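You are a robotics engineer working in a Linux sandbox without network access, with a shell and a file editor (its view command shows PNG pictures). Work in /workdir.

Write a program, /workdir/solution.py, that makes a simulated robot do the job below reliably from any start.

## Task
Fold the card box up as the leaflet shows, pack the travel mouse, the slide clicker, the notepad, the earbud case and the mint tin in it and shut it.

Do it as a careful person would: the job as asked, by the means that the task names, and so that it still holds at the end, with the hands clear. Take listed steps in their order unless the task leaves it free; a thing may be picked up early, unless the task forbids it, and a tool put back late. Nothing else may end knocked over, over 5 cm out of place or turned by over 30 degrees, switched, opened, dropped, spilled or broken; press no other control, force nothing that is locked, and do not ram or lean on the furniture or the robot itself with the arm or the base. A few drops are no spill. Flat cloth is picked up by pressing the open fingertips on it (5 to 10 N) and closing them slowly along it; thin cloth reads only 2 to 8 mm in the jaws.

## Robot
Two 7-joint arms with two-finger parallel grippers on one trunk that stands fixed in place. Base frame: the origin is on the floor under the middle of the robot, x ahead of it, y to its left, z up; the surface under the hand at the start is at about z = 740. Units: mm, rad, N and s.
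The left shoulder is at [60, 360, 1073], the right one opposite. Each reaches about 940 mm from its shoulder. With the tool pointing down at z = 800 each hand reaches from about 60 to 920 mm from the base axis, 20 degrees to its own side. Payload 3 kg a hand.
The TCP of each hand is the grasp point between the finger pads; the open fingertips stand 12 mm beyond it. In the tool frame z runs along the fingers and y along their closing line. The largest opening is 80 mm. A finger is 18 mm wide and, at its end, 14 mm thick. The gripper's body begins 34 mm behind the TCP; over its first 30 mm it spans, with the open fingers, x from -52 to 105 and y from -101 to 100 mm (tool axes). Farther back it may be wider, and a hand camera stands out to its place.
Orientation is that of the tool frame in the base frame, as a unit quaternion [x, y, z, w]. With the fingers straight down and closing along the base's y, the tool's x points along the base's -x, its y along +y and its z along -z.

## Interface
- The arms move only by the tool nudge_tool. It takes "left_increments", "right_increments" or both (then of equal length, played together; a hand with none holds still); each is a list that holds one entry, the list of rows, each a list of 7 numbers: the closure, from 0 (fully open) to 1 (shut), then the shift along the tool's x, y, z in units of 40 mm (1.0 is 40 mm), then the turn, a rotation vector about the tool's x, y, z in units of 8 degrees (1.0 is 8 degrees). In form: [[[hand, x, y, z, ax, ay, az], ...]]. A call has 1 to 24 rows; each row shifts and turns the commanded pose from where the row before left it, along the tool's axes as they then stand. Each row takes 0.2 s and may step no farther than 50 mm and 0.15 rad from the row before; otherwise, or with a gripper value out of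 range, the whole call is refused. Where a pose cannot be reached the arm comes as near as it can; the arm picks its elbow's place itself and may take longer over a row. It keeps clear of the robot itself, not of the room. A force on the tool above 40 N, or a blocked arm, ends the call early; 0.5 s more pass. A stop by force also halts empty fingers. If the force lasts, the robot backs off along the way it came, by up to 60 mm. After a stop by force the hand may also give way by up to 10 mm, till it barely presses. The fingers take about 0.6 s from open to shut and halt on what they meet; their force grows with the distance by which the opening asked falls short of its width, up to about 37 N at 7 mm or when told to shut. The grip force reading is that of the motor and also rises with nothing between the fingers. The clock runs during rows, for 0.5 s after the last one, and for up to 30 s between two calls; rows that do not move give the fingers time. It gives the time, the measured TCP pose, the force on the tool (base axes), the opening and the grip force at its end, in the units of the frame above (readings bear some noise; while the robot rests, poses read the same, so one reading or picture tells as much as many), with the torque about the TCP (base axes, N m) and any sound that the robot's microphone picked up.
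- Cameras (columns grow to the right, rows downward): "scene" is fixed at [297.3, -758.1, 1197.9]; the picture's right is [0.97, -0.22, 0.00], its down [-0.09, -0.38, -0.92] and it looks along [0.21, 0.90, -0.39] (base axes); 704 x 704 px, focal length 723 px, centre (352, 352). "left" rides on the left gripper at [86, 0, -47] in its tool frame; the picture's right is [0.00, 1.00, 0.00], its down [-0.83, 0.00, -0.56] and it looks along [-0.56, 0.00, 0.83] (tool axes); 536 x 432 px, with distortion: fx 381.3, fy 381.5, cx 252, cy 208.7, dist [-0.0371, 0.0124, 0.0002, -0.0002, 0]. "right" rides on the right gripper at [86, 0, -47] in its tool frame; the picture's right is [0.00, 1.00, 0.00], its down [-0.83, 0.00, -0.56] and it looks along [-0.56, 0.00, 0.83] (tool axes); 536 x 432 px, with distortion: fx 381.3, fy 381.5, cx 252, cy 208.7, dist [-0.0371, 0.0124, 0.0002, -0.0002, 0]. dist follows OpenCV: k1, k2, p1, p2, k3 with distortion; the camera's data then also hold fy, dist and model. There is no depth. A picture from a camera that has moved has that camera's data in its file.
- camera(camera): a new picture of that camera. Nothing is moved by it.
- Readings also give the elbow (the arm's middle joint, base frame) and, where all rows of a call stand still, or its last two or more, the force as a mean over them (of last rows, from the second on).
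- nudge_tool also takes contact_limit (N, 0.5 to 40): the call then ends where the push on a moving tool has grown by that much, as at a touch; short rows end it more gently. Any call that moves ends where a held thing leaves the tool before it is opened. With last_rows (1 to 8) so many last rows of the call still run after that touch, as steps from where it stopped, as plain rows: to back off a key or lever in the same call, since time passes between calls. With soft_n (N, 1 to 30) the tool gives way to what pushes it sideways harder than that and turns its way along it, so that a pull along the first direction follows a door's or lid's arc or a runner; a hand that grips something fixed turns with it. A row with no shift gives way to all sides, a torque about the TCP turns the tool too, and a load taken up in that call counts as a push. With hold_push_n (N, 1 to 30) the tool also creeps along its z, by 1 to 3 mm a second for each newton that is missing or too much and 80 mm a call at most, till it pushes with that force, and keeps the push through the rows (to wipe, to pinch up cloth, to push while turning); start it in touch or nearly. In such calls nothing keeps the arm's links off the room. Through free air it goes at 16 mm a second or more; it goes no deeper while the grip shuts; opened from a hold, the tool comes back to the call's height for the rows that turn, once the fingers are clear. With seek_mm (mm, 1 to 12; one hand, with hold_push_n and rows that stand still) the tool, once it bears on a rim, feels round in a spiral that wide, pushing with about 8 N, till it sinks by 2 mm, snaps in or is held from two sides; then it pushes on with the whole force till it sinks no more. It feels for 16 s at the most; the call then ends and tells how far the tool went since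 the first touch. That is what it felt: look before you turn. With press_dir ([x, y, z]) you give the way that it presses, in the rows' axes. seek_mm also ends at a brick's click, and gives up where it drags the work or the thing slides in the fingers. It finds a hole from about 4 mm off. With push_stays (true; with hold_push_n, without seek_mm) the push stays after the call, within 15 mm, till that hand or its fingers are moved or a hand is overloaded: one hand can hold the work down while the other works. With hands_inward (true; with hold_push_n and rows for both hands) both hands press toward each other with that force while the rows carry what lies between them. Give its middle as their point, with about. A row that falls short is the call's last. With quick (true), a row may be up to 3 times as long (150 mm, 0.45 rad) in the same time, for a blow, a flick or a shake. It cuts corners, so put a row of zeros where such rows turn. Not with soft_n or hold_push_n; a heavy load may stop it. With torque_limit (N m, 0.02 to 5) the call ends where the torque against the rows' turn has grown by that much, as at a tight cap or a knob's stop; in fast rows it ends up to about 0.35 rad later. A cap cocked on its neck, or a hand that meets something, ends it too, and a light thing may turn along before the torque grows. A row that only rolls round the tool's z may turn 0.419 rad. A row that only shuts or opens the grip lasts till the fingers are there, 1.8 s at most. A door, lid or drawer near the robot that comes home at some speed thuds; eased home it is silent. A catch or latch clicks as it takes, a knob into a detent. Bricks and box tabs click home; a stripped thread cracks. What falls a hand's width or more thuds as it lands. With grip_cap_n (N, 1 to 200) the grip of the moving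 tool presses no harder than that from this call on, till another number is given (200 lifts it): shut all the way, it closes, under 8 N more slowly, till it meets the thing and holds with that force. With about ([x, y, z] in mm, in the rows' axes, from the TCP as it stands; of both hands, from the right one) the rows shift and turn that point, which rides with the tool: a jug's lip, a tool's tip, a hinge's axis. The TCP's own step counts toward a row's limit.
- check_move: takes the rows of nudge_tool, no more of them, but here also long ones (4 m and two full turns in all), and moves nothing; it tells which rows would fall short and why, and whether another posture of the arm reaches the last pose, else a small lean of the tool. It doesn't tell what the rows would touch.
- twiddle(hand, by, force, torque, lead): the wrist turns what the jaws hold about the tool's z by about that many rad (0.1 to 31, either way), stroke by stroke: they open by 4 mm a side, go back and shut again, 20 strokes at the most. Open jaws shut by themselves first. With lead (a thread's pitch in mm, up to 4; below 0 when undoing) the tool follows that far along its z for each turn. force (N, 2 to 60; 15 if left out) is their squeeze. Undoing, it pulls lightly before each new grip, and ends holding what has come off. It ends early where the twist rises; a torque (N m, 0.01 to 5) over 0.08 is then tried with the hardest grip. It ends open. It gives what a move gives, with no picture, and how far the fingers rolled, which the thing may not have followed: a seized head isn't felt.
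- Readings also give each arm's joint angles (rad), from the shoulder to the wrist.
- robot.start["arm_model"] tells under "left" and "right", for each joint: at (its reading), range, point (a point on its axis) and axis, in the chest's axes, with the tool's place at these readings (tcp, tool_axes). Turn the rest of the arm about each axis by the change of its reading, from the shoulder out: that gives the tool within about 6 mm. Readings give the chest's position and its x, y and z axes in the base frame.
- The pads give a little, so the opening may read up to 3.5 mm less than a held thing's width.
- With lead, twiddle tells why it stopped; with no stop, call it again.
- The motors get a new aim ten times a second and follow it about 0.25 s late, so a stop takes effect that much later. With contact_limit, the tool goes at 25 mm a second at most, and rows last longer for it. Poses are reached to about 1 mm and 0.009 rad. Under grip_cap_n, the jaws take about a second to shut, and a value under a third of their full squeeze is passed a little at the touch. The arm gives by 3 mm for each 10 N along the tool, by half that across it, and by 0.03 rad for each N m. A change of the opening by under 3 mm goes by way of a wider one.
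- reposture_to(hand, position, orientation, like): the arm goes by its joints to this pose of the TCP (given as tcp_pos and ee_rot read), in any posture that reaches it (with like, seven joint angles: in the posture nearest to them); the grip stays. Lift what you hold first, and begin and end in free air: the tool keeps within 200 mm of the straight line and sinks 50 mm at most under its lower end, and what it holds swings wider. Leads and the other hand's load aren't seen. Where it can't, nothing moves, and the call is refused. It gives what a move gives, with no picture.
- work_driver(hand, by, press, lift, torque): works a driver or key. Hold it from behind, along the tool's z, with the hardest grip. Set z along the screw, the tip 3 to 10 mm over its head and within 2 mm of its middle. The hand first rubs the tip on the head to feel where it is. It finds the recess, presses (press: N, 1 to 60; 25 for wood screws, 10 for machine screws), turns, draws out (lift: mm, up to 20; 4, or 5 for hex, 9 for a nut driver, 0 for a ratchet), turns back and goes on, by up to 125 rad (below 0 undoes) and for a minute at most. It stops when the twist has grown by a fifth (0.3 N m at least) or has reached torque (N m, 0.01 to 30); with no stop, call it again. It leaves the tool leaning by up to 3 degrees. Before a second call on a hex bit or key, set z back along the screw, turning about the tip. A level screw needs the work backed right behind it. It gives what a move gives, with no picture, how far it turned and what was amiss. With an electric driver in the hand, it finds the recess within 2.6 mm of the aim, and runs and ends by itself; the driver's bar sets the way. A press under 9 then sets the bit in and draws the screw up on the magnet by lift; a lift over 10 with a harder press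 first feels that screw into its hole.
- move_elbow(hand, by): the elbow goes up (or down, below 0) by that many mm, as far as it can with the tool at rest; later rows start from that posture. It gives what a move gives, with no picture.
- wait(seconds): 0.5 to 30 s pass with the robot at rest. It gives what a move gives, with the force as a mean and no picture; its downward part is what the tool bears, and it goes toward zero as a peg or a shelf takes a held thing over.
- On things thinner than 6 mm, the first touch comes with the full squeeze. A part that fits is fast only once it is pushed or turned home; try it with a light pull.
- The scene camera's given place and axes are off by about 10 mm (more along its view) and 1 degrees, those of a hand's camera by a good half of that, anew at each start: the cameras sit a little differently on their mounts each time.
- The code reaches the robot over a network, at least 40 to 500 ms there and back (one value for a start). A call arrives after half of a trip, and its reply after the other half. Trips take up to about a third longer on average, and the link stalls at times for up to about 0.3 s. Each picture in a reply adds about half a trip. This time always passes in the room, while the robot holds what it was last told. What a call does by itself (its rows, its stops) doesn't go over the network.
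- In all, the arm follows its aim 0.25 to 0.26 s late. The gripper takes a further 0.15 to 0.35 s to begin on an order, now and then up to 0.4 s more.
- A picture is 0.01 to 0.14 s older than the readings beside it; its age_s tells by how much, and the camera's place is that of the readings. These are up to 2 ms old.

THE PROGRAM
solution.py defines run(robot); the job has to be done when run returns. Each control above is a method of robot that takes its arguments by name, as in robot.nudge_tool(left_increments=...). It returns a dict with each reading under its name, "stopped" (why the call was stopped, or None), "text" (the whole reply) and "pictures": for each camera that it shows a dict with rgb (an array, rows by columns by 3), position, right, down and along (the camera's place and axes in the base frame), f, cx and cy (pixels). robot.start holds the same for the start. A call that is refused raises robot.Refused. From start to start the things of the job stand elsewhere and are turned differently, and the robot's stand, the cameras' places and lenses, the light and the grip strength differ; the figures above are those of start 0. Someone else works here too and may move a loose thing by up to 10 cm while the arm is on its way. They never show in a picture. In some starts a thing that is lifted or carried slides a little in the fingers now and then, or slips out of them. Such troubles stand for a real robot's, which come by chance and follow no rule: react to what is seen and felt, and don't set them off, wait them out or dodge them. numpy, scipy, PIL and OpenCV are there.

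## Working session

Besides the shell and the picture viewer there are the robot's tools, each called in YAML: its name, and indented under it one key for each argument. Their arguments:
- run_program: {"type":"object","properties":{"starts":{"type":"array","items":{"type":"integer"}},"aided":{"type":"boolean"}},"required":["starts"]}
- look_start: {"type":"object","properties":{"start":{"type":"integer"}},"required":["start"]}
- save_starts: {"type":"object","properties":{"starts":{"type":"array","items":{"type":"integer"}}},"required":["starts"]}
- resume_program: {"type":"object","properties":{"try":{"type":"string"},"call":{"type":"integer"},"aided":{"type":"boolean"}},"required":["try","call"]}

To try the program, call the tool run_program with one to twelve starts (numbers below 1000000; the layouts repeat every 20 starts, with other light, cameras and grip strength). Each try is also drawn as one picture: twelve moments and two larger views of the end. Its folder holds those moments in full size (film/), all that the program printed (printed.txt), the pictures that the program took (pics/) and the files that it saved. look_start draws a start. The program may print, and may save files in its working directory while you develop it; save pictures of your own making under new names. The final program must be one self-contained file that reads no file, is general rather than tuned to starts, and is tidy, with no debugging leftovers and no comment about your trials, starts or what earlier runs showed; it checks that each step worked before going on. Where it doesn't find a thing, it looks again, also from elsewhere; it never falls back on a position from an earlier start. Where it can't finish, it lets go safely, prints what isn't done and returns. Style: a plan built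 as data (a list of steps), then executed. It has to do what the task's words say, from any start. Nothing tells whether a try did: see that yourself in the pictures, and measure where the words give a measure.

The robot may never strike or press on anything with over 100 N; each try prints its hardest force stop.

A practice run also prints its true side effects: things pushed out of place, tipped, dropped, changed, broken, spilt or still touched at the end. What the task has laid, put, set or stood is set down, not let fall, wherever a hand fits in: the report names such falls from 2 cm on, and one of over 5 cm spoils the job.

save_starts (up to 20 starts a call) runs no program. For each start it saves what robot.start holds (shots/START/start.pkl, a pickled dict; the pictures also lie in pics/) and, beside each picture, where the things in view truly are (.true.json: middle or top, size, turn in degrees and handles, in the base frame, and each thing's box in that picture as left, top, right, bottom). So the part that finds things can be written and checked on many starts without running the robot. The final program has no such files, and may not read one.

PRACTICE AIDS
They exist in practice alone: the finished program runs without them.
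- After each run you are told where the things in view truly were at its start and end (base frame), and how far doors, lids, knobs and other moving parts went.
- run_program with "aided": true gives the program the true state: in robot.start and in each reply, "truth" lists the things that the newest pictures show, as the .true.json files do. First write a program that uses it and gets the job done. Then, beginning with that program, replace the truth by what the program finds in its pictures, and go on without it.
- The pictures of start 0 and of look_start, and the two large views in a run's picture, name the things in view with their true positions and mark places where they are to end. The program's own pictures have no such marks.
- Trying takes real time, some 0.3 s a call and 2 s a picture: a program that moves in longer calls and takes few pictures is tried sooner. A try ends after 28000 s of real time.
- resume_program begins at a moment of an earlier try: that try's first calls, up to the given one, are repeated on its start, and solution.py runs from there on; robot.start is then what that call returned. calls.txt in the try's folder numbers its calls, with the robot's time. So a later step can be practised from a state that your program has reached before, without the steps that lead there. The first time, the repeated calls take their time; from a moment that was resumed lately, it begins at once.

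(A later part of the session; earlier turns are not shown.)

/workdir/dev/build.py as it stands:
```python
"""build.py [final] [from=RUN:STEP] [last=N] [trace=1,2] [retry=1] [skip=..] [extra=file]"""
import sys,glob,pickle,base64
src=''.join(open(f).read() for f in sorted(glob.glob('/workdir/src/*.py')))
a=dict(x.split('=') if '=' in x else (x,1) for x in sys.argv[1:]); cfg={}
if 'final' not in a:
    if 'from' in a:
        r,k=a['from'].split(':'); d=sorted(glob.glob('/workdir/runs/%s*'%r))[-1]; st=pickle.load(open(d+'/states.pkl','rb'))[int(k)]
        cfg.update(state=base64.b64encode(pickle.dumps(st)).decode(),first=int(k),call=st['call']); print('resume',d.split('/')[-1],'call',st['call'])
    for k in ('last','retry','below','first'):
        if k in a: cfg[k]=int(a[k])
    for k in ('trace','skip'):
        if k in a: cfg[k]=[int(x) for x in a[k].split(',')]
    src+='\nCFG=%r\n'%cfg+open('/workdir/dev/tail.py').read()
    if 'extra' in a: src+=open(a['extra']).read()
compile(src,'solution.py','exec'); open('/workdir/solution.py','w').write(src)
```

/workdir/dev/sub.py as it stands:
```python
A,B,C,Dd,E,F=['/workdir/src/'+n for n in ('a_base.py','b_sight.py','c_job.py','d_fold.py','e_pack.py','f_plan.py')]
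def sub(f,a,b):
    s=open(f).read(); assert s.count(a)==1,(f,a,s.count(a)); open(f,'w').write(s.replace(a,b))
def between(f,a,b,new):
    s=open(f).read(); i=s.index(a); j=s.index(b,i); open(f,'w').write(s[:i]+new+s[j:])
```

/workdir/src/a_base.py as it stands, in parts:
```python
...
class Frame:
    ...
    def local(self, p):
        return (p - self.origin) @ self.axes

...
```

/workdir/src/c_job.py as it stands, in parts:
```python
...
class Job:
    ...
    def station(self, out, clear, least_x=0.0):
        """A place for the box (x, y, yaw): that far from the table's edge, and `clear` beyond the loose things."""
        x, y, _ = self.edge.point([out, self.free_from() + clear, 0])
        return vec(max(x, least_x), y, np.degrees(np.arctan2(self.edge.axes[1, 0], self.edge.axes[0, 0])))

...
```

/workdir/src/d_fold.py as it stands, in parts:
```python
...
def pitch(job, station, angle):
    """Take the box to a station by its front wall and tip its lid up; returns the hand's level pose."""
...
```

run_program:
  starts: [4,10]
  aided: true

```text
start 4: the program ran to its end; ended at 370 s after 143 calls; force stops 0; side effects: none; picture: runs/073_start4/film.png
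truly, at the start (base frame, mm): card box middle [561.0, 140.0, 741.0], turned 10.0 degrees; travel mouse middle [594.0, -280.0, 754.0], turned -89.0 degrees; card box inside top [560.0, 141.0, 743.0], turned 10.0 degrees; slide clicker middle [479.0, -246.0, 749.0], turned -133.0 degrees; notepad middle [767.0, -244.0, 750.0], turned -78.0 degrees; earbud case middle [742.0, -151.0, 751.0], turned 31.0 degrees; mint tin middle [600.0, -126.0, 749.0], turned 99.0 degrees; blue bag roll middle [505.0, -425.0, 822.0], turned -90.0 degrees; black bag roll middle [600.0, -425.0, 822.0], turned -90.0 degrees; card box right side middle [680.0, 162.0, 741.0], turned to 0.0 degrees (shut 90.0, open 0.0); card box front wall middle [580.0, 35.0, 741.0], turned to -0.0 degrees (shut 90.0, open 0.0); card box right front ear middle [699.0, 56.0, 741.0], turned to -0.0 degrees (shut 90.0, open 0.0); card box wall top middle [585.0, 8.0, 741.0], turned to -0.0 degrees (shut 90.0, open 0.0); card box back wall middle [542.0, 244.0, 741.0], turned to -0.0 degrees (shut 90.0, open 0.0); card box right back ear middle [661.0, 266.0, 741.0], turned to 0.0 degrees (shut 90.0, open 0.0); card box inner wall middle [590.0, -19.0, 741.0], turned to 0.0 degrees (shut 90.0, open 0.0)
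truly, at the end (base frame, mm): card box middle [561.0, 140.0, 741.0], turned 10.0 degrees; travel mouse middle [594.0, -280.0, 754.0], turned -89.0 degrees; card box inside top [560.0, 141.0, 743.0], turned 10.0 degrees; slide clicker middle [479.0, -246.0, 749.0], turned -133.0 degrees; notepad middle [767.0, -244.0, 750.0], turned -78.0 degrees; earbud case middle [742.0, -151.0, 751.0], turned 31.0 degrees; mint tin middle [600.0, -126.0, 749.0], turned 99.0 degrees; blue bag roll middle [505.0, -425.0, 822.0], turned -90.0 degrees; card box left side middle [441.0, 118.0, 741.0], turned to 0.0 degrees (shut 90.0, open 0.0); card box front wall middle [580.0, 35.0, 741.0], turned to -0.0 degrees (shut 90.0, open 0.0); card box left front ear middle [461.0, 12.0, 741.0], turned to -0.0 degrees (shut 90.0, open 0.0); card box wall top middle [585.0, 8.0, 741.0], turned to -0.0 degrees (shut 90.0, open 0.0); card box back wall middle [542.0, 244.0, 741.0], turned to -0.0 degrees (shut 90.0, open 0.0); black bag roll middle [600.0, -425.0, 822.0], turned -90.0 degrees; card box inner wall middle [590.0, -19.0, 741.0], turned to 0.0 degrees (shut 90.0, open 0.0); card box left back ear middle [423.0, 222.0, 741.0], turned to 0.0 degrees (shut 90.0, open 0.0)
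truly, parts that move: card box right side turns from 90 (shut) to 0 (open) degrees: 0 at the start, 0 to 0 on the way, 0 at the end; card box front wall turns from 90 (shut) to 0 (open) degrees: -0 at the start, -0 to -0 on the way, -0 at the end; card box right front ear turns from 90 (shut) to 0 (open) degrees: -0 at the start, -0 to -0 on the way, -0 at the end; card box wall top turns from 90 (shut) to 0 (open) degrees: -0 at the start, -0 to -0 on the way, -0 at the end; card box back wall turns from 90 (shut) to 0 (open) degrees: -0 at the start, -0 to -0 on the way, -0 at the end; card box right back ear turns from 90 (shut) to 0 (open) degrees: 0 at the start, 0 to 0 on the way, 0 at the end; card box inner wall turns from 90 (shut) to 0 (open) degrees: 0 at the start, 0 to 0 on the way, 0 at the end; card box lid flap turns from 90 (shut) to 0 (open) degrees: 0 at the start, 0 to 0 on the way, 0 at the end
 step -1 hitches []

start 10: the program ran to its end; ended at 431 s after 155 calls; force stops 0; side effects: none; picture: runs/073_start10/film.png
truly, at the start (base frame, mm): card box middle [549.0, 168.0, 741.0], turned 8.0 degrees; travel mouse middle [509.0, -123.0, 754.0], turned 71.0 degrees; card box inside top [548.0, 170.0, 743.0], turned 8.0 degrees; slide clicker middle [582.0, -250.0, 749.0], turned 136.0 degrees; notepad middle [680.0, -200.0, 750.0], turned -14.0 degrees; earbud case middle [647.0, -71.0, 751.0], turned 41.0 degrees; mint tin middle [770.0, -204.0, 749.0], turned 34.0 degrees; blue bag roll middle [505.0, -375.0, 822.0], turned -90.0 degrees; black bag roll middle [600.0, -375.0, 822.0], turned -90.0 degrees; green bag roll middle [695.0, -375.0, 822.0], turned -90.0 degrees; rod middle [600.0, -463.0, 760.0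], turned -90.0 degrees; card box right side middle [668.0, 185.0, 741.0], turned to 0.0 degrees (shut 90.0, open 0.0); card box back wall middle [533.0, 273.0, 741.0], turned to -0.0 degrees (shut 90.0, open 0.0); card box front wall middle [564.0, 63.0, 741.0], turned to -0.0 degrees (shut 90.0, open 0.0); card box right back ear middle [653.0, 290.0, 741.0], turned to 0.0 degrees (shut 90.0, open 0.0); card box right front ear middle [684.0, 79.0, 741.0], turned to -0.0 degrees (shut 90.0, open 0.0)
truly, at the end (base frame, mm): card box middle [549.0, 168.0, 741.0], turned 8.0 degrees; travel mouse middle [509.0, -123.0, 754.0], turned 71.0 degrees; card box inside top [548.0, 170.0, 743.0], turned 8.0 degrees; slide clicker middle [582.0, -250.0, 749.0], turned 136.0 degrees; notepad middle [680.0, -200.0, 750.0], turned -14.0 degrees; earbud case middle [647.0, -71.0, 751.0], turned 41.0 degrees; mint tin middle [770.0, -204.0, 749.0], turned 34.0 degrees; blue bag roll middle [505.0, -375.0, 822.0], turned -90.0 degrees; card box back wall middle [533.0, 273.0, 741.0], turned to -0.0 degrees (shut 90.0, open 0.0); black bag roll middle [600.0, -375.0, 822.0], turned -90.0 degrees; card box left side middle [429.0, 151.0, 741.0], turned to 0.0 degrees (shut 90.0, open 0.0); card box left back ear middle [414.0, 255.0, 741.0], turned to 0.0 degrees (shut 90.0, open 0.0); card box right side middle [668.0, 185.0, 741.0], turned to 0.0 degrees (shut 90.0, open 0.0); card box right back ear middle [653.0, 290.0, 741.0], turned to 0.0 degrees (shut 90.0, open 0.0); card box front wall middle [564.0, 63.0, 741.0], turned to -0.0 degrees (shut 90.0, open 0.0); card box lid middle [519.0, 373.0, 741.0], turned to 0.0 degrees (shut 90.0, open 0.0)
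truly, parts that move: card box right side turns from 90 (shut) to 0 (open) degrees: 0 at the start, 0 to 0 on the way, 0 at the end; card box back wall turns from 90 (shut) to 0 (open) degrees: -0 at the start, -0 to -0 on the way, -0 at the end; card box front wall turns from 90 (shut) to 0 (open) degrees: -0 at the start, -0 to -0 on the way, -0 at the end; card box right back ear turns from 90 (shut) to 0 (open) degrees: 0 at the start, 0 to 0 on the way, 0 at the end; card box right front ear turns from 90 (shut) to 0 (open) degrees: -0 at the start, -0 to -0 on the way, -0 at the end; card box wall top turns from 90 (shut) to 0 (open) degrees: -0 at the start, -0 to -0 on the way, -0 at the end; card box inner wall turns from 90 (shut) to 0 (open) degrees: 0 at the start, 0 to 0 on the way, 0 at the end; card box lid flap turns from 90 (shut) to 0 (open) degrees: 0 at the start, 0 to 0 on the way, 0 at the end
 step -1 hitches []
```

```bash
cd /workdir; cat runs/073_start*/dev.txt | sed 's/(1 is at the shoulder)//' | awk '/^station/{n=0} /^   !/{n++; if(n>1) next} {print}' | cut -c1-170
```

```text
station 441 280
[-1.4 -0.7  1.   2.6  0.7  1.1 -0.9]
   ! 14 park:748  (row 4: the arm would meet the other arm; short by 29.0 mm and 0.0 rad)
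[-1.  -0.1  1.   2.2  0.1  1.5 -0. ]
  ok [-1.8 -1.   1.9  2.9  2.2  1.  -3.3] [-1.8 -1.   1.7  2.8  1.4  1.  -2.9] [-1.6 -0.4  1.4  3.   1.   0.4 -2.7] [ 0.  -0.  -0.   2.2  0.   1.5  0. ]
station 441 330
[-1.4 -0.7  1.   2.6  0.7  1.1 -0.9]
[-1.4 -0.2  1.3  2.2  0.1  1.5 -0.2]
  ok [-1.1  0.4  0.3  2.9 -0.4 -0.4 -2. ] [-0.6  0.1  0.   2.8 -0.1  0.3 -2. ] [-1.1 -0.1  0.6  3.   0.2  0.2 -2.3] [-0.1 -0.   0.1  2.2 -0.   1.5 -0.1]
station 436 280
[-1.4 -0.7  1.   2.6  0.7  1.1 -0.9]
   ! 59 park:748  (row 4: the arm would meet the other arm; short by 29.0 mm and 0.0 rad)
[-1.  -0.1  1.   2.2  0.1  1.5 -0. ]
  ok [-1.8 -1.   1.9  2.9  2.2  1.  -3.4] [-1.8 -1.   1.7  2.8  1.4  1.  -2.9] [-1.6 -0.4  1.4  3.   1.   0.4 -2.7] [ 0.  -0.1  0.   2.2  0.   1.5  0. ]
station 478 30
[-1.4 -0.7  1.   2.6  0.7  1.1 -0.9]
[-0.1  0.3  0.6  1.8  0.1  1.5  0.5]
  ok [-1.5 -0.6  2.3  2.7  2.3  0.2 -3. ] [-1.5 -0.2  2.   2.8  0.7  0.4 -1.8] [-0.4 -0.1  0.8  3.   0.3  0.3 -1.4] [-0.1  0.3  0.6  1.8  0.1  1.5  0.5]
station 478 140
[-1.4 -0.7  1.   2.6  0.6  1.1 -0.9]
[-1.6 -0.6  1.7  1.9  0.6  1.7 -0.2]
  ok [-1.5 -0.7  2.   2.8  2.2  0.5 -3.1] [-1.5 -0.6  1.8  2.8  1.1  0.6 -2.3] [-1.1 -0.3  1.3  3.   0.9  0.4 -2.1] [0.  0.1 0.3 2.  0.1 1.5 0.3]
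station 478 230
[-1.4 -0.7  1.   2.6  0.7  1.1 -0.9]
[-1.7 -0.4  1.7  2.   0.3  1.6 -0.1]
  ok [-1.7 -1.1  1.9  2.8  2.2  0.9 -3.1] [-1.7 -1.   1.7  2.7  1.4  1.  -2.7] [-1.5 -0.7  1.6  2.9  1.3  0.7 -2.7] [-0.1  0.1  0.3  2.1  0.1  1.5  0.1]
station 500 150
[-1.4 -0.7  1.   2.6  0.7  1.1 -0.9]
[-0.4  0.2  0.7  1.9  0.   1.6  0.3]
  ok [-2.  -0.5  2.3  2.7  2.3  0.3 -3.4] [-1.7 -0.4  1.9  2.8  0.9  0.5 -2.2] [-0.8 -0.1  0.9  3.   0.3  0.3 -1.8] [0.  0.2 0.3 1.9 0.1 1.6 0.3]
end t=431 real 198 table 740.0 
station 441 265
[-1.4 -0.7  1.   2.6  0.7  1.1 -0.9]
   ! 11 extra:1814 row 5 (left hand): the arm was blocked (arm near the other arm);
  HITCH stopped in row 5 (left hand): the arm was blocked (arm near the other arm); the commanded pose is now the measured one [-1.8 -1.1  1.9  2.9  1.9  1.  -3.1]
station 441 305
[-1.4 -0.7  1.   2.6  0.7  1.1 -0.9]
[-1.  -0.1  1.   2.2  0.1  1.5 -0.1]
  ok [-1.1  0.4  0.4  3.  -0.2 -0.5 -2.1] [-0.2  0.  -0.3  2.9 -0.1  0.3 -2. ] [-1.8 -0.6  1.6  2.9  1.2  0.6 -2.9] [-0.1 -0.   0.   2.2 -0.   1.5 -0. ]
station 446 285
[-1.4 -0.7  1.   2.6  0.7  1.1 -0.9]
[-1.  -0.1  1.   2.2  0.1  1.5 -0. ]
  ok [-0.8  0.4  0.1  3.  -0.4 -0.5 -1.9] [-0.   0.  -0.4  2.9 -0.   0.3 -2. ] [-1.6 -0.3  1.4  3.   1.   0.4 -2.7] [-0.1 -0.   0.1  2.2  0.   1.5  0. ]
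station 478 -30
[-1.4 -0.7  1.   2.6  0.7  1.1 -0.9]
[0.1 0.4 0.6 1.7 0.1 1.5 0.6]
  ok [-1.4 -0.6  2.3  2.6  2.1  0.2 -2.6] [-1.3 -0.4  2.   2.7  0.9  0.5 -1.7] [-0.1 -0.   0.6  2.9  0.   0.3 -1.1] [0.  0.4 0.6 1.7 0.1 1.5 0.6]
station 478 90
[-1.4 -0.7  1.   2.6  0.7  1.1 -0.9]
[-0.3  0.2  0.7  1.9  0.1  1.5  0.4]
  ok [-1.8 -0.5  2.3  2.7  2.4  0.2 -3.3] [-1.5 -0.2  1.9  2.8  0.7  0.4 -1.9] [-1.  -0.3  1.4  3.   0.8  0.3 -1.9] [-0.   0.2  0.4  1.9  0.1  1.5  0.4]
station 478 190
[-1.4 -0.7  1.   2.6  0.7  1.1 -0.9]
[-1.6 -0.6  1.6  2.   0.5  1.7 -0.3]
  ok [-1.6 -0.9  2.   2.8  2.2  0.7 -3.1] [-1.6 -0.8  1.8  2.8  1.3  0.8 -2.6] [-1.3 -0.3  1.4  3.   0.9  0.4 -2.3] [0.1 0.1 0.1 2.  0.1 1.5 0.2]
station 500 50
[-1.4 -0.7  1.   2.6  0.7  1.1 -0.9]
[-0.1  0.3  0.5  1.8  0.1  1.6  0.5]
  ok [-1.7 -0.5  2.3  2.6  2.2  0.2 -3.1] [-1.7 -0.3  2.1  2.7  0.7  0.4 -1.8] [-0.2 -0.   0.5  2.9  0.1  0.3 -1.4] [0.  0.3 0.5 1.8 0.1 1.6 0.5]
end t=370 real 160 table 740.0 
```

```bash
cd /workdir; cat > /tmp/ed.py <<'E'
exec(open('/workdir/dev/sub.py').read())
between(Dd,"    station = job.station(110, 145) if name","    level = pitch(job, station",'''    station = job.station(110, 145) if name == 'far wing' else job.station(126, 145, 437 if name == 'lid flap' else 525)
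    corners = station * (1, 1, 0) + np.array([(98, -83, 0), (95, 280, 0)]) @ job.edge.axes.T
    station[0] -= max(job.leaflet.local(corners)[:, 0].max() + 12, 0)
''')
E
python3 /tmp/ed.py; python3 dev/build.py trace=22 below=200; grep -h "thing#" runs/070*/dev.txt | grep -v "in box" | awk '{print}' | cut -c1-130 | awk -F'moved' '{split($2,a,/[][ ]+/); if (a[2]*a[2]+a[3]*a[3]>100 || $1 ~ /FAILED/) print}'
```

```text
(no output)
```

run_program:
  starts: [0,15,3,4,7,8,17,18]
  aided: true

```text
start 0: the program ran to its end; ended at 1611 s after 746 calls; force stops 3, the hardest at 45 N; side effects: none; picture: runs/074_start0/film.png
truly, at the start (base frame, mm): card box middle [408.0, 200.0, 741.0], turned 5.0 degrees; travel mouse middle [330.0, -77.0, 754.0], turned -62.0 degrees; card box inside top [407.0, 201.0, 743.0], turned 5.0 degrees; slide clicker middle [443.0, -216.0, 749.0], turned 157.0 degrees; notepad middle [320.0, -202.0, 750.0], turned -15.0 degrees; earbud case middle [676.0, -76.0, 751.0], turned 56.0 degrees; mint tin middle [521.0, -29.0, 749.0], turned 162.0 degrees; box leaflet middle [702.0, 209.0, 873.0], turned -81.0 degrees; green bag roll middle [545.0, -325.0, 822.0], turned -90.0 degrees; card box right side middle [528.0, 209.0, 741.0], turned to 0.0 degrees (shut 90.0, open 0.0); card box right front ear middle [537.0, 102.0, 741.0], turned to -0.0 degrees (shut 90.0, open 0.0); black bag roll middle [450.0, -325.0, 822.0], turned -90.0 degrees; card box right back ear middle [520.0, 315.0, 741.0], turned to 0.0 degrees (shut 90.0, open 0.0); card box front wall middle [416.0, 94.0, 741.0], turned to -0.0 degrees (shut 90.0, open 0.0); card box wall top middle [418.0, 66.0, 741.0], turned to -0.0 degrees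 (shut 90.0, open 0.0); card box back wall middle [399.0, 306.0, 741.0], turned to -0.0 degrees (shut 90.0, open 0.0)
truly, at the end (base frame, mm): card box middle [409.0, 122.0, 741.0], turned -5.0 degrees; travel mouse middle [351.0, 116.0, 757.0], turned -5.0 degrees; slide clicker middle [382.0, 182.0, 752.0], turned -96.0 degrees; notepad middle [471.0, 166.0, 753.0], turned 86.0 degrees; earbud case middle [461.0, 98.0, 754.0], turned -4.0 degrees; mint tin middle [406.0, 110.0, 752.0], turned -95.0 degrees; blue bag roll middle [355.0, -325.0, 822.0], turned -90.0 degrees; black bag roll middle [450.0, -325.0, 822.0], turned -90.0 degrees; green bag roll middle [545.0, -325.0, 822.0], turned -90.0 degrees; rod middle [450.0, -414.0, 760.0], turned -90.0 degrees; rod middle [450.0, -454.0, 760.0], turned -90.0 degrees; rod rest middle [450.0, -455.0, 751.0], turned 0.0 degrees; rod middle [450.0, -494.0, 760.0], turned -90.0 degrees; card box lid middle [417.0, 210.0, 854.0], turned to 54.8 degrees (shut 90.0, open 0.0); card box lid flap middle [414.0, 175.0, 942.0], turned to 20.9 degrees (shut 90.0, open 0.0); card box left lid wing middle [323.0, 200.0, 851.0], turned to 88.2 degrees (shut 90.0, open 0.0)
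truly, parts that move: card box right side turns from 90 (shut) to 0 (open) degrees: 0 at the start, 0 to 147.1 on the way, 89.1 at the end; card box right front ear turns from 90 (shut) to 0 (open) degrees: -0 at the start, -25.1 to 149.2 on the way, 89.6 at the end; card box right back ear turns from 90 (shut) to 0 (open) degrees: 0 at the start, -25.4 to 149.1 on the way, 86.5 at the end; card box front wall turns from 90 (shut) to 0 (open) degrees: -0 at the start, -0.1 to 91.8 on the way, 89.6 at the end; card box wall top turns from 90 (shut) to 0 (open) degrees: -0 at the start, -0.1 to 85.9 on the way, 77.8 at the end; card box back wall turns from 90 (shut) to 0 (open) degrees: -0 at the start, -1.5 to 90.6 on the way, 52.7 at the end; card box right lid wing turns from 90 (shut) to 0 (open) degrees: 0 at the start, 0 to 150.1 on the way, 87.8 at the end; card box left side turns from 90 (shut) to 0 (open) degrees: 0 at the start, 0 to 146.7 on the way, 89.1 at the end
UNDONE ['shut the lid'] step 22 hitches [10, 21, 22, 22, 22, 22, 22]

start 15: the program ran to its end; ended at 1569 s after 733 calls; force stops 3, the hardest at 65 N; side effects: none; picture: runs/074_start15/film.png
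truly, at the start (base frame, mm): card box middle [450.0, 193.0, 741.0], turned 10.0 degrees; card box inside top [450.0, 195.0, 743.0], turned 10.0 degrees; slide clicker middle [513.0, -99.0, 749.0], turned -111.0 degrees; notepad middle [592.0, -241.0, 750.0], turned -42.0 degrees; earbud case middle [409.0, -185.0, 751.0], turned -112.0 degrees; mint tin middle [505.0, -188.0, 749.0], turned 70.0 degrees; green bag roll middle [545.0, -375.0, 822.0], turned -90.0 degrees; box leaflet middle [718.0, 141.0, 873.0], turned -92.0 degrees; black bag roll middle [450.0, -375.0, 822.0], turned -90.0 degrees; card box right front ear middle [588.0, 109.0, 741.0], turned to -0.0 degrees (shut 90.0, open 0.0); card box right side middle [569.0, 214.0, 741.0], turned to 0.0 degrees (shut 90.0, open 0.0); blue bag roll middle [355.0, -375.0, 822.0], turned -90.0 degrees; rod middle [450.0, -464.0, 760.0], turned -90.0 degrees; rod middle [450.0, -504.0, 760.0], turned -90.0 degrees; rod rest middle [450.0, -505.0, 751.0], turned 0.0 degrees; rod middle [450.0, -544.0, 760.0], turned -90.0 degrees
truly, at the end (base frame, mm): card box middle [417.0, 105.0, 741.0], turned -4.0 degrees; travel mouse middle [359.0, 99.0, 757.0], turned 176.0 degrees; blue bag roll middle [355.0, -375.0, 822.0], turned -90.0 degrees; black bag roll middle [450.0, -375.0, 822.0], turned -90.0 degrees; green bag roll middle [545.0, -375.0, 822.0], turned -90.0 degrees; rod middle [450.0, -464.0, 760.0], turned -90.0 degrees; rod middle [450.0, -504.0, 760.0], turned -90.0 degrees; rod rest middle [450.0, -505.0, 751.0], turned 0.0 degrees; card box lid middle [424.0, 193.0, 854.0], turned to 54.7 degrees (shut 90.0, open 0.0); card box lid flap middle [421.0, 158.0, 943.0], turned to 19.5 degrees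 (shut 90.0, open 0.0); card box wall top middle [412.0, 26.0, 791.0], turned to 84.9 degrees (shut 90.0, open 0.0); rod middle [450.0, -544.0, 760.0], turned -90.0 degrees; card box left lid wing middle [330.0, 181.0, 851.0], turned to 89.4 degrees (shut 90.0, open 0.0); card box front wall middle [411.0, 23.0, 766.0], turned to 89.4 degrees (shut 90.0, open 0.0); card box inner wall middle [412.0, 30.0, 767.0], turned to 94.2 degrees (shut 90.0, open 0.0); card box right lid wing middle [514.0, 167.0, 851.0], turned to 89.9 degrees (shut 90.0, open 0.0)
truly, parts that move: card box right front ear turns from 90 (shut) to 0 (open) degrees: -0 at the start, -27.2 to 150.4 on the way, 89.6 at the end; card box right side turns from 90 (shut) to 0 (open) degrees: 0 at the start, 0 to 147.8 on the way, 89.5 at the end; card box front wall turns from 90 (shut) to 0 (open) degrees: -0 at the start, -0.7 to 90.6 on the way, 89.4 at the end; card box right back ear turns from 90 (shut) to 0 (open) degrees: 0 at the start, -27.5 to 147.6 on the way, 86.9 at the end; card box wall top turns from 90 (shut) to 0 (open) degrees: -0 at the start, -0.2 to 88.5 on the way, 84.9 at the end; card box inner wall turns from 90 (shut) to 0 (open) degrees: -0 at the start, -0 to 122.5 on the way, 94.2 at the end; card box back wall turns from 90 (shut) to 0 (open) degrees: -0 at the start, -0.9 to 90.6 on the way, 52.6 at the end; card box lid turns from 90 (shut) to 0 (open) degrees: 0 at the start, -3.7 to 89.3 on the way, 54.7 at the end
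UNDONE ['shut the lid'] step 22 hitches [22, 23, 22, 22, 22, 22]

start 3: the program ran to its end; ended at 1634 s after 727 calls; force stops 2, the hardest at 40 N; side effects: none; picture: runs/074_start3/film.png
truly, at the start (base frame, mm): card box middle [519.0, 117.0, 741.0], turned 23.0 degrees; travel mouse middle [457.0, -170.0, 754.0], turned -70.0 degrees; card box inside top [519.0, 119.0, 743.0], turned 23.0 degrees; slide clicker middle [628.0, -242.0, 749.0], turned 111.0 degrees; notepad middle [514.0, -264.0, 750.0], turned 79.0 degrees; earbud case middle [683.0, -330.0, 751.0], turned -70.0 degrees; mint tin middle [629.0, -139.0, 749.0], turned 54.0 degrees; blue bag roll middle [455.0, -425.0, 822.0], turned -90.0 degrees; black bag roll middle [550.0, -425.0, 822.0], turned -90.0 degrees; card box front wall middle [561.0, 19.0, 741.0], turned to -0.0 degrees (shut 90.0, open 0.0); card box wall top middle [572.0, -6.0, 741.0], turned to 0.0 degrees (shut 90.0, open 0.0); card box left side middle [408.0, 70.0, 741.0], turned to 0.0 degrees (shut 90.0, open 0.0); card box right side middle [631.0, 165.0, 741.0], turned to 0.0 degrees (shut 90.0, open 0.0); card box back wall middle [478.0, 215.0, 741.0], turned to -0.0 degrees (shut 90.0, open 0.0); card box inner wall middle [583.0, -31.0, 741.0], turned to 0.0 degrees (shut 90.0, open 0.0); card box left front ear middle [450.0, -29.0, 741.0], turned to -0.0 degrees (shut 90.0, open 0.0)
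truly, at the end (base frame, mm): card box middle [474.0, 32.0, 741.0], turned -5.0 degrees; travel mouse middle [420.0, 19.0, 757.0], turned -5.0 degrees; earbud case middle [529.0, 9.0, 754.0], turned -5.0 degrees; blue bag roll middle [455.0, -425.0, 822.0], turned -90.0 degrees; black bag roll middle [550.0, -425.0, 822.0], turned -90.0 degrees; card box wall top middle [467.0, -46.0, 791.0], turned to 80.1 degrees (shut 90.0, open 0.0); card box front wall middle [466.0, -49.0, 766.0], turned to 89.5 degrees (shut 90.0, open 0.0); card box inner wall middle [467.0, -42.0, 768.0], turned to 98.9 degrees (shut 90.0, open 0.0); green bag roll middle [645.0, -425.0, 822.0], turned -90.0 degrees; card box lid flap middle [479.0, 84.0, 941.0], turned to 24.9 degrees (shut 90.0, open 0.0); rod middle [550.0, -513.0, 760.0], turned -90.0 degrees; card box left side middle [378.0, 42.0, 766.0], turned to 89.1 degrees (shut 90.0, open 0.0); rod middle [550.0, -553.0, 760.0], turned -90.0 degrees; card box left lid wing middle [390.0, 110.0, 851.0], turned to 92.7 degrees (shut 90.0, open 0.0); rod rest middle [550.0, -555.0, 751.0], turned 0.0 degrees; card box right side middle [571.0, 23.0, 766.0], turned to 89.1 degrees (shut 90.0, open 0.0)
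truly, parts that move: card box front wall turns from 90 (shut) to 0 (open) degrees: -0 at the start, -0.2 to 91.2 on the way, 89.5 at the end; card box wall top turns from 90 (shut) to 0 (open) degrees: 0 at the start, -0.2 to 88.5 on the way, 80.1 at the end; card box left side turns from 90 (shut) to 0 (open) degrees: 0 at the start, 0 to 145.1 on the way, 89.1 at the end; card box right side turns from 90 (shut) to 0 (open) degrees: 0 at the start, 0 to 145.7 on the way, 89.1 at the end; card box back wall turns from 90 (shut) to 0 (open) degrees: -0 at the start, -2.7 to 90.6 on the way, 52.6 at the end; card box inner wall turns from 90 (shut) to 0 (open) degrees: 0 at the start, 0 to 122.6 on the way, 98.9 at the end; card box left front ear turns from 90 (shut) to 0 (open) degrees: -0 at the start, -20.1 to 150.9 on the way, 89.6 at the end; card box right front ear turns from 90 (shut) to 0 (open) degrees: -0 at the start, -21.5 to 148.7 on the way, 89.6 at the end
UNDONE ['shut the lid'] step 22 hitches [14, 14, 21, 22, 22, 22, 22, 22]

start 4: the program ran to its end; ended at 1599 s after 751 calls; force stops 0; side effects: none; picture: runs/074_start4/film.png
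truly, at the start (base frame, mm): card box middle [561.0, 140.0, 741.0], turned 10.0 degrees; travel mouse middle [594.0, -280.0, 754.0], turned -89.0 degrees; card box inside top [560.0, 141.0, 743.0], turned 10.0 degrees; slide clicker middle [479.0, -246.0, 749.0], turned -133.0 degrees; notepad middle [767.0, -244.0, 750.0], turned -78.0 degrees; earbud case middle [742.0, -151.0, 751.0], turned 31.0 degrees; mint tin middle [600.0, -126.0, 749.0], turned 99.0 degrees; blue bag roll middle [505.0, -425.0, 822.0], turned -90.0 degrees; black bag roll middle [600.0, -425.0, 822.0], turned -90.0 degrees; card box right side middle [680.0, 162.0, 741.0], turned to 0.0 degrees (shut 90.0, open 0.0); card box front wall middle [580.0, 35.0, 741.0], turned to -0.0 degrees (shut 90.0, open 0.0); card box right front ear middle [699.0, 56.0, 741.0], turned to -0.0 degrees (shut 90.0, open 0.0); card box wall top middle [585.0, 8.0, 741.0], turned to -0.0 degrees (shut 90.0, open 0.0); card box back wall middle [542.0, 244.0, 741.0], turned to -0.0 degrees (shut 90.0, open 0.0); card box right back ear middle [661.0, 266.0, 741.0], turned to 0.0 degrees (shut 90.0, open 0.0); card box inner wall middle [590.0, -19.0, 741.0], turned to 0.0 degrees (shut 90.0, open 0.0)
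truly, at the end (base frame, mm): card box middle [524.0, 36.0, 741.0], turned -3.0 degrees; travel mouse middle [464.0, 28.0, 757.0], turned -3.0 degrees; notepad middle [585.0, 84.0, 753.0], turned -93.0 degrees; earbud case middle [578.0, 15.0, 754.0], turned -3.0 degrees; mint tin middle [521.0, 24.0, 752.0], turned 87.0 degrees; blue bag roll middle [505.0, -425.0, 822.0], turned -90.0 degrees; black bag roll middle [600.0, -425.0, 822.0], turned -90.0 degrees; card box wall top middle [520.0, -43.0, 791.0], turned to 85.7 degrees (shut 90.0, open 0.0); card box front wall middle [520.0, -46.0, 766.0], turned to 89.4 degrees (shut 90.0, open 0.0); card box inner wall middle [520.0, -39.0, 767.0], turned to 93.5 degrees (shut 90.0, open 0.0); green bag roll middle [695.0, -425.0, 822.0], turned -90.0 degrees; card box lid flap middle [527.0, 97.0, 946.0], turned to -2.0 degrees (shut 90.0, open 0.0); card box left side middle [427.0, 41.0, 766.0], turned to 89.1 degrees (shut 90.0, open 0.0); rod middle [600.0, -513.0, 760.0], turned -90.0 degrees; card box left lid wing middle [436.0, 110.0, 851.0], turned to 92.2 degrees (shut 90.0, open 0.0); rod middle [600.0, -553.0, 760.0], turned -90.0 degrees
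truly, parts that move: card box right side turns from 90 (shut) to 0 (open) degrees: 0 at the start, 0 to 143.8 on the way, 89.1 at the end; card box front wall turns from 90 (shut) to 0 (open) degrees: -0 at the start, -2.9 to 90.9 on the way, 89.4 at the end; card box right front ear turns from 90 (shut) to 0 (open) degrees: -0 at the start, -16.6 to 148.5 on the way, 89.6 at the end; card box wall top turns from 90 (shut) to 0 (open) degrees: -0 at the start, -0.1 to 88.7 on the way, 85.7 at the end; card box back wall turns from 90 (shut) to 0 (open) degrees: -0 at the start, -4.3 to 90.6 on the way, 52.5 at the end; card box right back ear turns from 90 (shut) to 0 (open) degrees: 0 at the start, -16.9 to 150.4 on the way, 86.5 at the end; card box inner wall turns from 90 (shut) to 0 (open) degrees: 0 at the start, -0.1 to 123.3 on the way, 93.5 at the end; card box left side turns from 90 (shut) to 0 (open) degrees: 0 at the start, 0 to 146.3 on the way, 89.1 at the end
UNDONE ['shut the lid'] step 22 hitches [1, 2, 14, 19, 22, 23, 22, 22, 22, 22]

start 7: the program ran to its end; ended at 691 s after 351 calls; force stops 0; side effects: none; picture: runs/074_start7/film.png
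truly, at the start (base frame, mm): card box middle [496.0, 173.0, 741.0], turned -17.0 degrees; travel mouse middle [425.0, -165.0, 754.0], turned -122.0 degrees; card box inside top [497.0, 175.0, 743.0], turned -17.0 degrees; slide clicker middle [592.0, -202.0, 749.0], turned 170.0 degrees; notepad middle [673.0, -108.0, 750.0], turned 51.0 degrees; earbud case middle [539.0, -107.0, 751.0], turned -174.0 degrees; mint tin middle [678.0, -190.0, 749.0], turned -159.0 degrees; black bag roll middle [550.0, -375.0, 822.0], turned -90.0 degrees; blue bag roll middle [455.0, -375.0, 822.0], turned -90.0 degrees; green bag roll middle [645.0, -375.0, 822.0], turned -90.0 degrees; card box back wall middle [528.0, 275.0, 741.0], turned to -0.0 degrees (shut 90.0, open 0.0); card box right back ear middle [643.0, 239.0, 741.0], turned to 0.0 degrees (shut 90.0, open 0.0); card box right side middle [612.0, 138.0, 741.0], turned to 0.0 degrees (shut 90.0, open 0.0); card box left back ear middle [412.0, 310.0, 741.0], turned to 0.0 degrees (shut 90.0, open 0.0); card box left side middle [381.0, 209.0, 741.0], turned to 0.0 degrees (shut 90.0, open 0.0); card box lid middle [558.0, 371.0, 741.0], turned to 0.0 degrees (shut 90.0, open 0.0)
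truly, at the end (base frame, mm): card box middle [479.0, 120.0, 741.0], turned -1.0 degrees; travel mouse middle [425.0, -165.0, 754.0], turned -122.0 degrees; card box inside top [479.0, 121.0, 743.0], turned -1.0 degrees; slide clicker middle [592.0, -202.0, 749.0], turned 170.0 degrees; notepad middle [673.0, -108.0, 750.0], turned 51.0 degrees; earbud case middle [539.0, -107.0, 751.0], turned -174.0 degrees; mint tin middle [678.0, -190.0, 749.0], turned -159.0 degrees; blue bag roll middle [455.0, -375.0, 822.0], turned -90.0 degrees; black bag roll middle [550.0, -375.0, 822.0], turned -90.0 degrees; card box lid flap middle [484.0, 423.0, 742.0], turned to 0.7 degrees (shut 90.0, open 0.0); card box left lid wing middle [372.0, 332.0, 742.0], turned to 0.6 degrees (shut 90.0, open 0.0); green bag roll middle [645.0, -375.0, 822.0], turned -90.0 degrees; card box lid middle [482.0, 327.0, 742.0], turned to -0.1 degrees (shut 90.0, open 0.0); rod middle [550.0, -464.0, 760.0], turned -90.0 degrees; card box inner wall middle [477.0, 17.0, 806.0], turned to 59.5 degrees (shut 90.0, open 0.0); card box wall top middle [476.0, 6.0, 783.0], turned to 11.6 degrees (shut 90.0, open 0.0)
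truly, parts that move: card box back wall turns from 90 (shut) to 0 (open) degrees: -0 at the start, -1.5 to 4.1 on the way, 0.1 at the end; card box right back ear turns from 90 (shut) to 0 (open) degrees: 0 at the start, -19.8 to 147.5 on the way, 83.2 at the end; card box right side turns from 90 (shut) to 0 (open) degrees: 0 at the start, 0 to 145 on the way, 82.5 at the end; card box left back ear turns from 90 (shut) to 0 (open) degrees: 0 at the start, -7.2 to 148.8 on the way, 83.9 at the end; card box left side turns from 90 (shut) to 0 (open) degrees: 0 at the start, 0 to 145.5 on the way, 83.1 at the end; card box lid turns from 90 (shut) to 0 (open) degrees: 0 at the start, -0.1 to 2.8 on the way, -0.1 at the end; card box front wall turns from 90 (shut) to 0 (open) degrees: -0 at the start, -1.8 to 91.8 on the way, 51.1 at the end; card box right lid wing turns from 90 (shut) to 0 (open) degrees: 0 at the start, 0 to 1.3 on the way, 1.1 at the end
UNDONE ['roll the inner wall in'] step 10 hitches [10, 10, 10, 10, 10]

start 8: the program ran to its end; ended at 1401 s after 682 calls; force stops 1, the hardest at 40 N; side effects: none; picture: runs/074_start8/film.png
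truly, at the start (base frame, mm): card box middle [492.0, 181.0, 741.0], turned -15.0 degrees; travel mouse middle [500.0, -95.0, 754.0], turned 150.0 degrees; card box inside top [493.0, 183.0, 743.0], turned -15.0 degrees; slide clicker middle [500.0, -222.0, 749.0], turned 95.0 degrees; notepad middle [641.0, -249.0, 750.0], turned -172.0 degrees; earbud case middle [691.0, -174.0, 751.0], turned 160.0 degrees; mint tin middle [647.0, -69.0, 749.0], turned 6.0 degrees; black bag roll middle [550.0, -325.0, 822.0], turned -90.0 degrees; green bag roll middle [645.0, -325.0, 822.0], turned -90.0 degrees; blue bag roll middle [455.0, -325.0, 822.0], turned -90.0 degrees; rod middle [550.0, -413.0, 760.0], turned -90.0 degrees; rod middle [550.0, -453.0, 760.0], turned -90.0 degrees; rod rest middle [550.0, -455.0, 751.0], turned 0.0 degrees; card box back wall middle [519.0, 284.0, 741.0], turned to -0.0 degrees (shut 90.0, open 0.0); card box right side middle [609.0, 151.0, 741.0], turned to 0.0 degrees (shut 90.0, open 0.0); rod middle [550.0, -493.0, 760.0], turned -90.0 degrees
truly, at the end (base frame, mm): travel mouse middle [410.0, 89.0, 757.0], turned 175.0 degrees; blue bag roll middle [455.0, -325.0, 822.0], turned -90.0 degrees; black bag roll middle [550.0, -325.0, 822.0], turned -90.0 degrees; green bag roll middle [645.0, -326.0, 822.0], turned -91.0 degrees; rod middle [550.0, -413.0, 760.0], turned -90.0 degrees; rod middle [550.0, -453.0, 760.0], turned -90.0 degrees; rod rest middle [550.0, -455.0, 751.0], turned 0.0 degrees; card box wall top middle [460.0, 18.0, 791.0], turned to 80.0 degrees (shut 90.0, open 0.0); card box lid middle [473.0, 184.0, 854.0], turned to 55.0 degrees (shut 90.0, open 0.0); rod middle [550.0, -493.0, 760.0], turned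 -90.0 degrees; card box lid flap middle [470.0, 149.0, 942.0], turned to 21.1 degrees (shut 90.0, open 0.0); card box left lid wing middle [381.0, 172.0, 851.0], turned to 93.1 degrees (shut 90.0, open 0.0); card box front wall middle [460.0, 15.0, 766.0], turned to 89.5 degrees (shut 90.0, open 0.0); card box inner wall middle [461.0, 22.0, 768.0], turned to 99.1 degrees (shut 90.0, open 0.0); card box back wall middle [473.0, 193.0, 761.0], turned to 52.6 degrees (shut 90.0, open 0.0); card box left back ear middle [403.0, 181.0, 766.0], turned to 86.5 degrees (shut 90.0, open 0.0)
truly, parts that move: card box back wall turns from 90 (shut) to 0 (open) degrees: -0 at the start, -0.6 to 90.6 on the way, 52.6 at the end; card box right side turns from 90 (shut) to 0 (open) degrees: 0 at the start, 0 to 146.7 on the way, 89 at the end; card box right back ear turns from 90 (shut) to 0 (open) degrees: 0 at the start, -24.4 to 149 on the way, 86.5 at the end; card box front wall turns from 90 (shut) to 0 (open) degrees: -0 at the start, -2.1 to 97 on the way, 89.5 at the end; card box right front ear turns from 90 (shut) to 0 (open) degrees: -0 at the start, -24 to 148 on the way, 89.6 at the end; card box lid turns from 90 (shut) to 0 (open) degrees: 0 at the start, -3.9 to 89.8 on the way, 55 at the end; card box left back ear turns from 90 (shut) to 0 (open) degrees: 0 at the start, -0.3 to 149.9 on the way, 86.5 at the end; card box left side turns from 90 (shut) to 0 (open) degrees: 0 at the start, 0 to 142.7 on the way, 89.1 at the end
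UNDONE ['shut the lid'] step 22 hitches [14, 22, 22, 22, 22, 22]

start 17: the program ran to its end; ended at 1482 s after 715 calls; force stops 2, the hardest at 41 N; side effects: none; picture: runs/074_start17/film.png
truly, at the start (base frame, mm): card box middle [457.0, 159.0, 741.0], turned -7.0 degrees; travel mouse middle [429.0, -83.0, 754.0], turned -99.0 degrees; card box inside top [457.0, 161.0, 743.0], turned -7.0 degrees; slide clicker middle [423.0, -185.0, 749.0], turned -140.0 degrees; notepad middle [569.0, -290.0, 750.0], turned -67.0 degrees; earbud case middle [399.0, -297.0, 751.0], turned -124.0 degrees; mint tin middle [581.0, -70.0, 749.0], turned 57.0 degrees; black bag roll middle [500.0, -375.0, 822.0], turned -90.0 degrees; green bag roll middle [595.0, -375.0, 822.0], turned -90.0 degrees; blue bag roll middle [405.0, -375.0, 822.0], turned -90.0 degrees; rod middle [500.0, -464.0, 760.0], turned -90.0 degrees; rod middle [500.0, -504.0, 760.0], turned -90.0 degrees; rod rest middle [500.0, -505.0, 751.0], turned 0.0 degrees; card box back wall middle [469.0, 265.0, 741.0], turned to -0.0 degrees (shut 90.0, open 0.0); card box right side middle [577.0, 145.0, 741.0], turned to 0.0 degrees (shut 90.0, open 0.0); card box right back ear middle [589.0, 250.0, 741.0], turned to 0.0 degrees (shut 90.0, open 0.0)
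truly, at the end (base frame, mm): card box middle [418.0, 90.0, 741.0], turned -4.0 degrees; travel mouse middle [360.0, 80.0, 757.0], turned 178.0 degrees; card box inside top [418.0, 92.0, 743.0], turned -4.0 degrees; earbud case middle [468.0, 67.0, 754.0], turned 177.0 degrees; mint tin middle [417.0, 76.0, 752.0], turned 85.0 degrees; blue bag roll middle [405.0, -375.0, 822.0], turned -90.0 degrees; black bag roll middle [500.0, -375.0, 822.0], turned -90.0 degrees; green bag roll middle [595.0, -375.0, 822.0], turned -90.0 degrees; rod middle [500.0, -464.0, 760.0], turned -90.0 degrees; card box wall top middle [413.0, 12.0, 791.0], turned to 79.2 degrees (shut 90.0, open 0.0); rod middle [500.0, -504.0, 760.0], turned -90.0 degrees; rod rest middle [500.0, -505.0, 751.0], turned 0.0 degrees; card box lid middle [424.0, 180.0, 854.0], turned to 54.5 degrees (shut 90.0, open 0.0); card box front wall middle [413.0, 8.0, 766.0], turned to 89.5 degrees (shut 90.0, open 0.0); card box lid flap middle [421.0, 145.0, 942.0], turned to 23.4 degrees (shut 90.0, open 0.0); card box inner wall middle [413.0, 15.0, 768.0], turned to 99.8 degrees (shut 90.0, open 0.0)
truly, parts that move: card box back wall turns from 90 (shut) to 0 (open) degrees: -0 at the start, -2.2 to 90.6 on the way, 83 at the end; card box right side turns from 90 (shut) to 0 (open) degrees: 0 at the start, 0 to 147 on the way, 89.1 at the end; card box right back ear turns from 90 (shut) to 0 (open) degrees: 0 at the start, -25 to 148.1 on the way, 89.1 at the end; card box front wall turns from 90 (shut) to 0 (open) degrees: -0 at the start, -0.4 to 91.3 on the way, 89.5 at the end; card box left side turns from 90 (shut) to 0 (open) degrees: 0 at the start, 0 to 146.7 on the way, 89.1 at the end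; card box lid turns from 90 (shut) to 0 (open) degrees: 0 at the start, -3.8 to 90 on the way, 54.5 at the end; card box left back ear turns from 90 (shut) to 0 (open) degrees: 0 at the start, -8.9 to 147.4 on the way, 89.1 at the end; card box right lid wing turns from 90 (shut) to 0 (open) degrees: 0 at the start, 0 to 151.2 on the way, 88.3 at the end
UNDONE ['shut the lid'] step 22 hitches [14, 22, 22, 22, 22, 22]

start 18: the program ran to its end; ended at 1504 s after 681 calls; force stops 1, the hardest at 40 N; side effects: none; picture: runs/074_start18/film.png
truly, at the start (base frame, mm): card box middle [594.0, 66.0, 741.0], turned 23.0 degrees; travel mouse middle [533.0, -205.0, 754.0], turned 46.0 degrees; card box inside top [593.0, 68.0, 743.0], turned 23.0 degrees; slide clicker middle [564.0, -334.0, 749.0], turned 49.0 degrees; notepad middle [777.0, -332.0, 750.0], turned -76.0 degrees; earbud case middle [697.0, -255.0, 751.0], turned -102.0 degrees; mint tin middle [780.0, -240.0, 749.0], turned 33.0 degrees; blue bag roll middle [505.0, -475.0, 822.0], turned -90.0 degrees; black bag roll middle [600.0, -475.0, 822.0], turned -90.0 degrees; card box back wall middle [552.0, 164.0, 741.0], turned to 0.0 degrees (shut 90.0, open 0.0); card box left side middle [482.0, 19.0, 741.0], turned to 0.0 degrees (shut 90.0, open 0.0); card box left back ear middle [441.0, 116.0, 741.0], turned to 0.0 degrees (shut 90.0, open 0.0); green bag roll middle [695.0, -475.0, 822.0], turned -90.0 degrees; card box front wall middle [635.0, -31.0, 741.0], turned to -0.0 degrees (shut 90.0, open 0.0); card box lid middle [512.0, 257.0, 741.0], turned to 0.0 degrees (shut 90.0, open 0.0); card box right side middle [705.0, 114.0, 741.0], turned to 0.0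 degrees (shut 90.0, open 0.0)
truly, at the end (base frame, mm): card box middle [513.0, -31.0, 741.0], turned -1.0 degrees; travel mouse middle [454.0, -41.0, 757.0], turned -2.0 degrees; card box inside top [513.0, -29.0, 743.0], turned -1.0 degrees; slide clicker middle [484.0, 28.0, 752.0], turned 88.0 degrees; notepad middle [574.0, 19.0, 753.0], turned -2.0 degrees; earbud case middle [570.0, -49.0, 754.0], turned -2.0 degrees; mint tin middle [515.0, -42.0, 752.0], turned 88.0 degrees; card box wall top middle [511.0, -109.0, 791.0], turned to 88.8 degrees (shut 90.0, open 0.0); blue bag roll middle [505.0, -475.0, 822.0], turned -90.0 degrees; card box front wall middle [511.0, -113.0, 766.0], turned to 89.4 degrees (shut 90.0, open 0.0); card box inner wall middle [511.0, -105.0, 767.0], turned to 90.4 degrees (shut 90.0, open 0.0); card box lid flap middle [514.0, 27.0, 943.0], turned to 19.8 degrees (shut 90.0, open 0.0); black bag roll middle [600.0, -475.0, 822.0], turned -90.0 degrees; card box left side middle [416.0, -28.0, 766.0], turned to 89.2 degrees (shut 90.0, open 0.0); card box left lid wing middle [422.0, 43.0, 852.0], turned to 87.7 degrees (shut 90.0, open 0.0); card box lid middle [515.0, 60.0, 854.0], turned to 54.0 degrees (shut 90.0, open 0.0)
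truly, parts that move: card box back wall turns from 90 (shut) to 0 (open) degrees: 0 at the start, -1 to 90.6 on the way, 52.1 at the end; card box left side turns from 90 (shut) to 0 (open) degrees: 0 at the start, 0 to 146.9 on the way, 89.2 at the end; card box left back ear turns from 90 (shut) to 0 (open) degrees: 0 at the start, -9.4 to 148 on the way, 86.6 at the end; card box front wall turns from 90 (shut) to 0 (open) degrees: -0 at the start, -1.2 to 91.1 on the way, 89.4 at the end; card box lid turns from 90 (shut) to 0 (open) degrees: 0 at the start, -3.9 to 88.2 on the way, 54 at the end; card box right side turns from 90 (shut) to 0 (open) degrees: 0 at the start, 0 to 145.9 on the way, 89.2 at the end; card box left front ear turns from 90 (shut) to 0 (open) degrees: -0 at the start, -24.8 to 148.4 on the way, 89.6 at the end; card box right back ear turns from 90 (shut) to 0 (open) degrees: 0 at the start, -22.3 to 148.4 on the way, 86.6 at the end
UNDONE ['press the lid and the front home'] step 23 hitches [22, 23, 23, 23]
```

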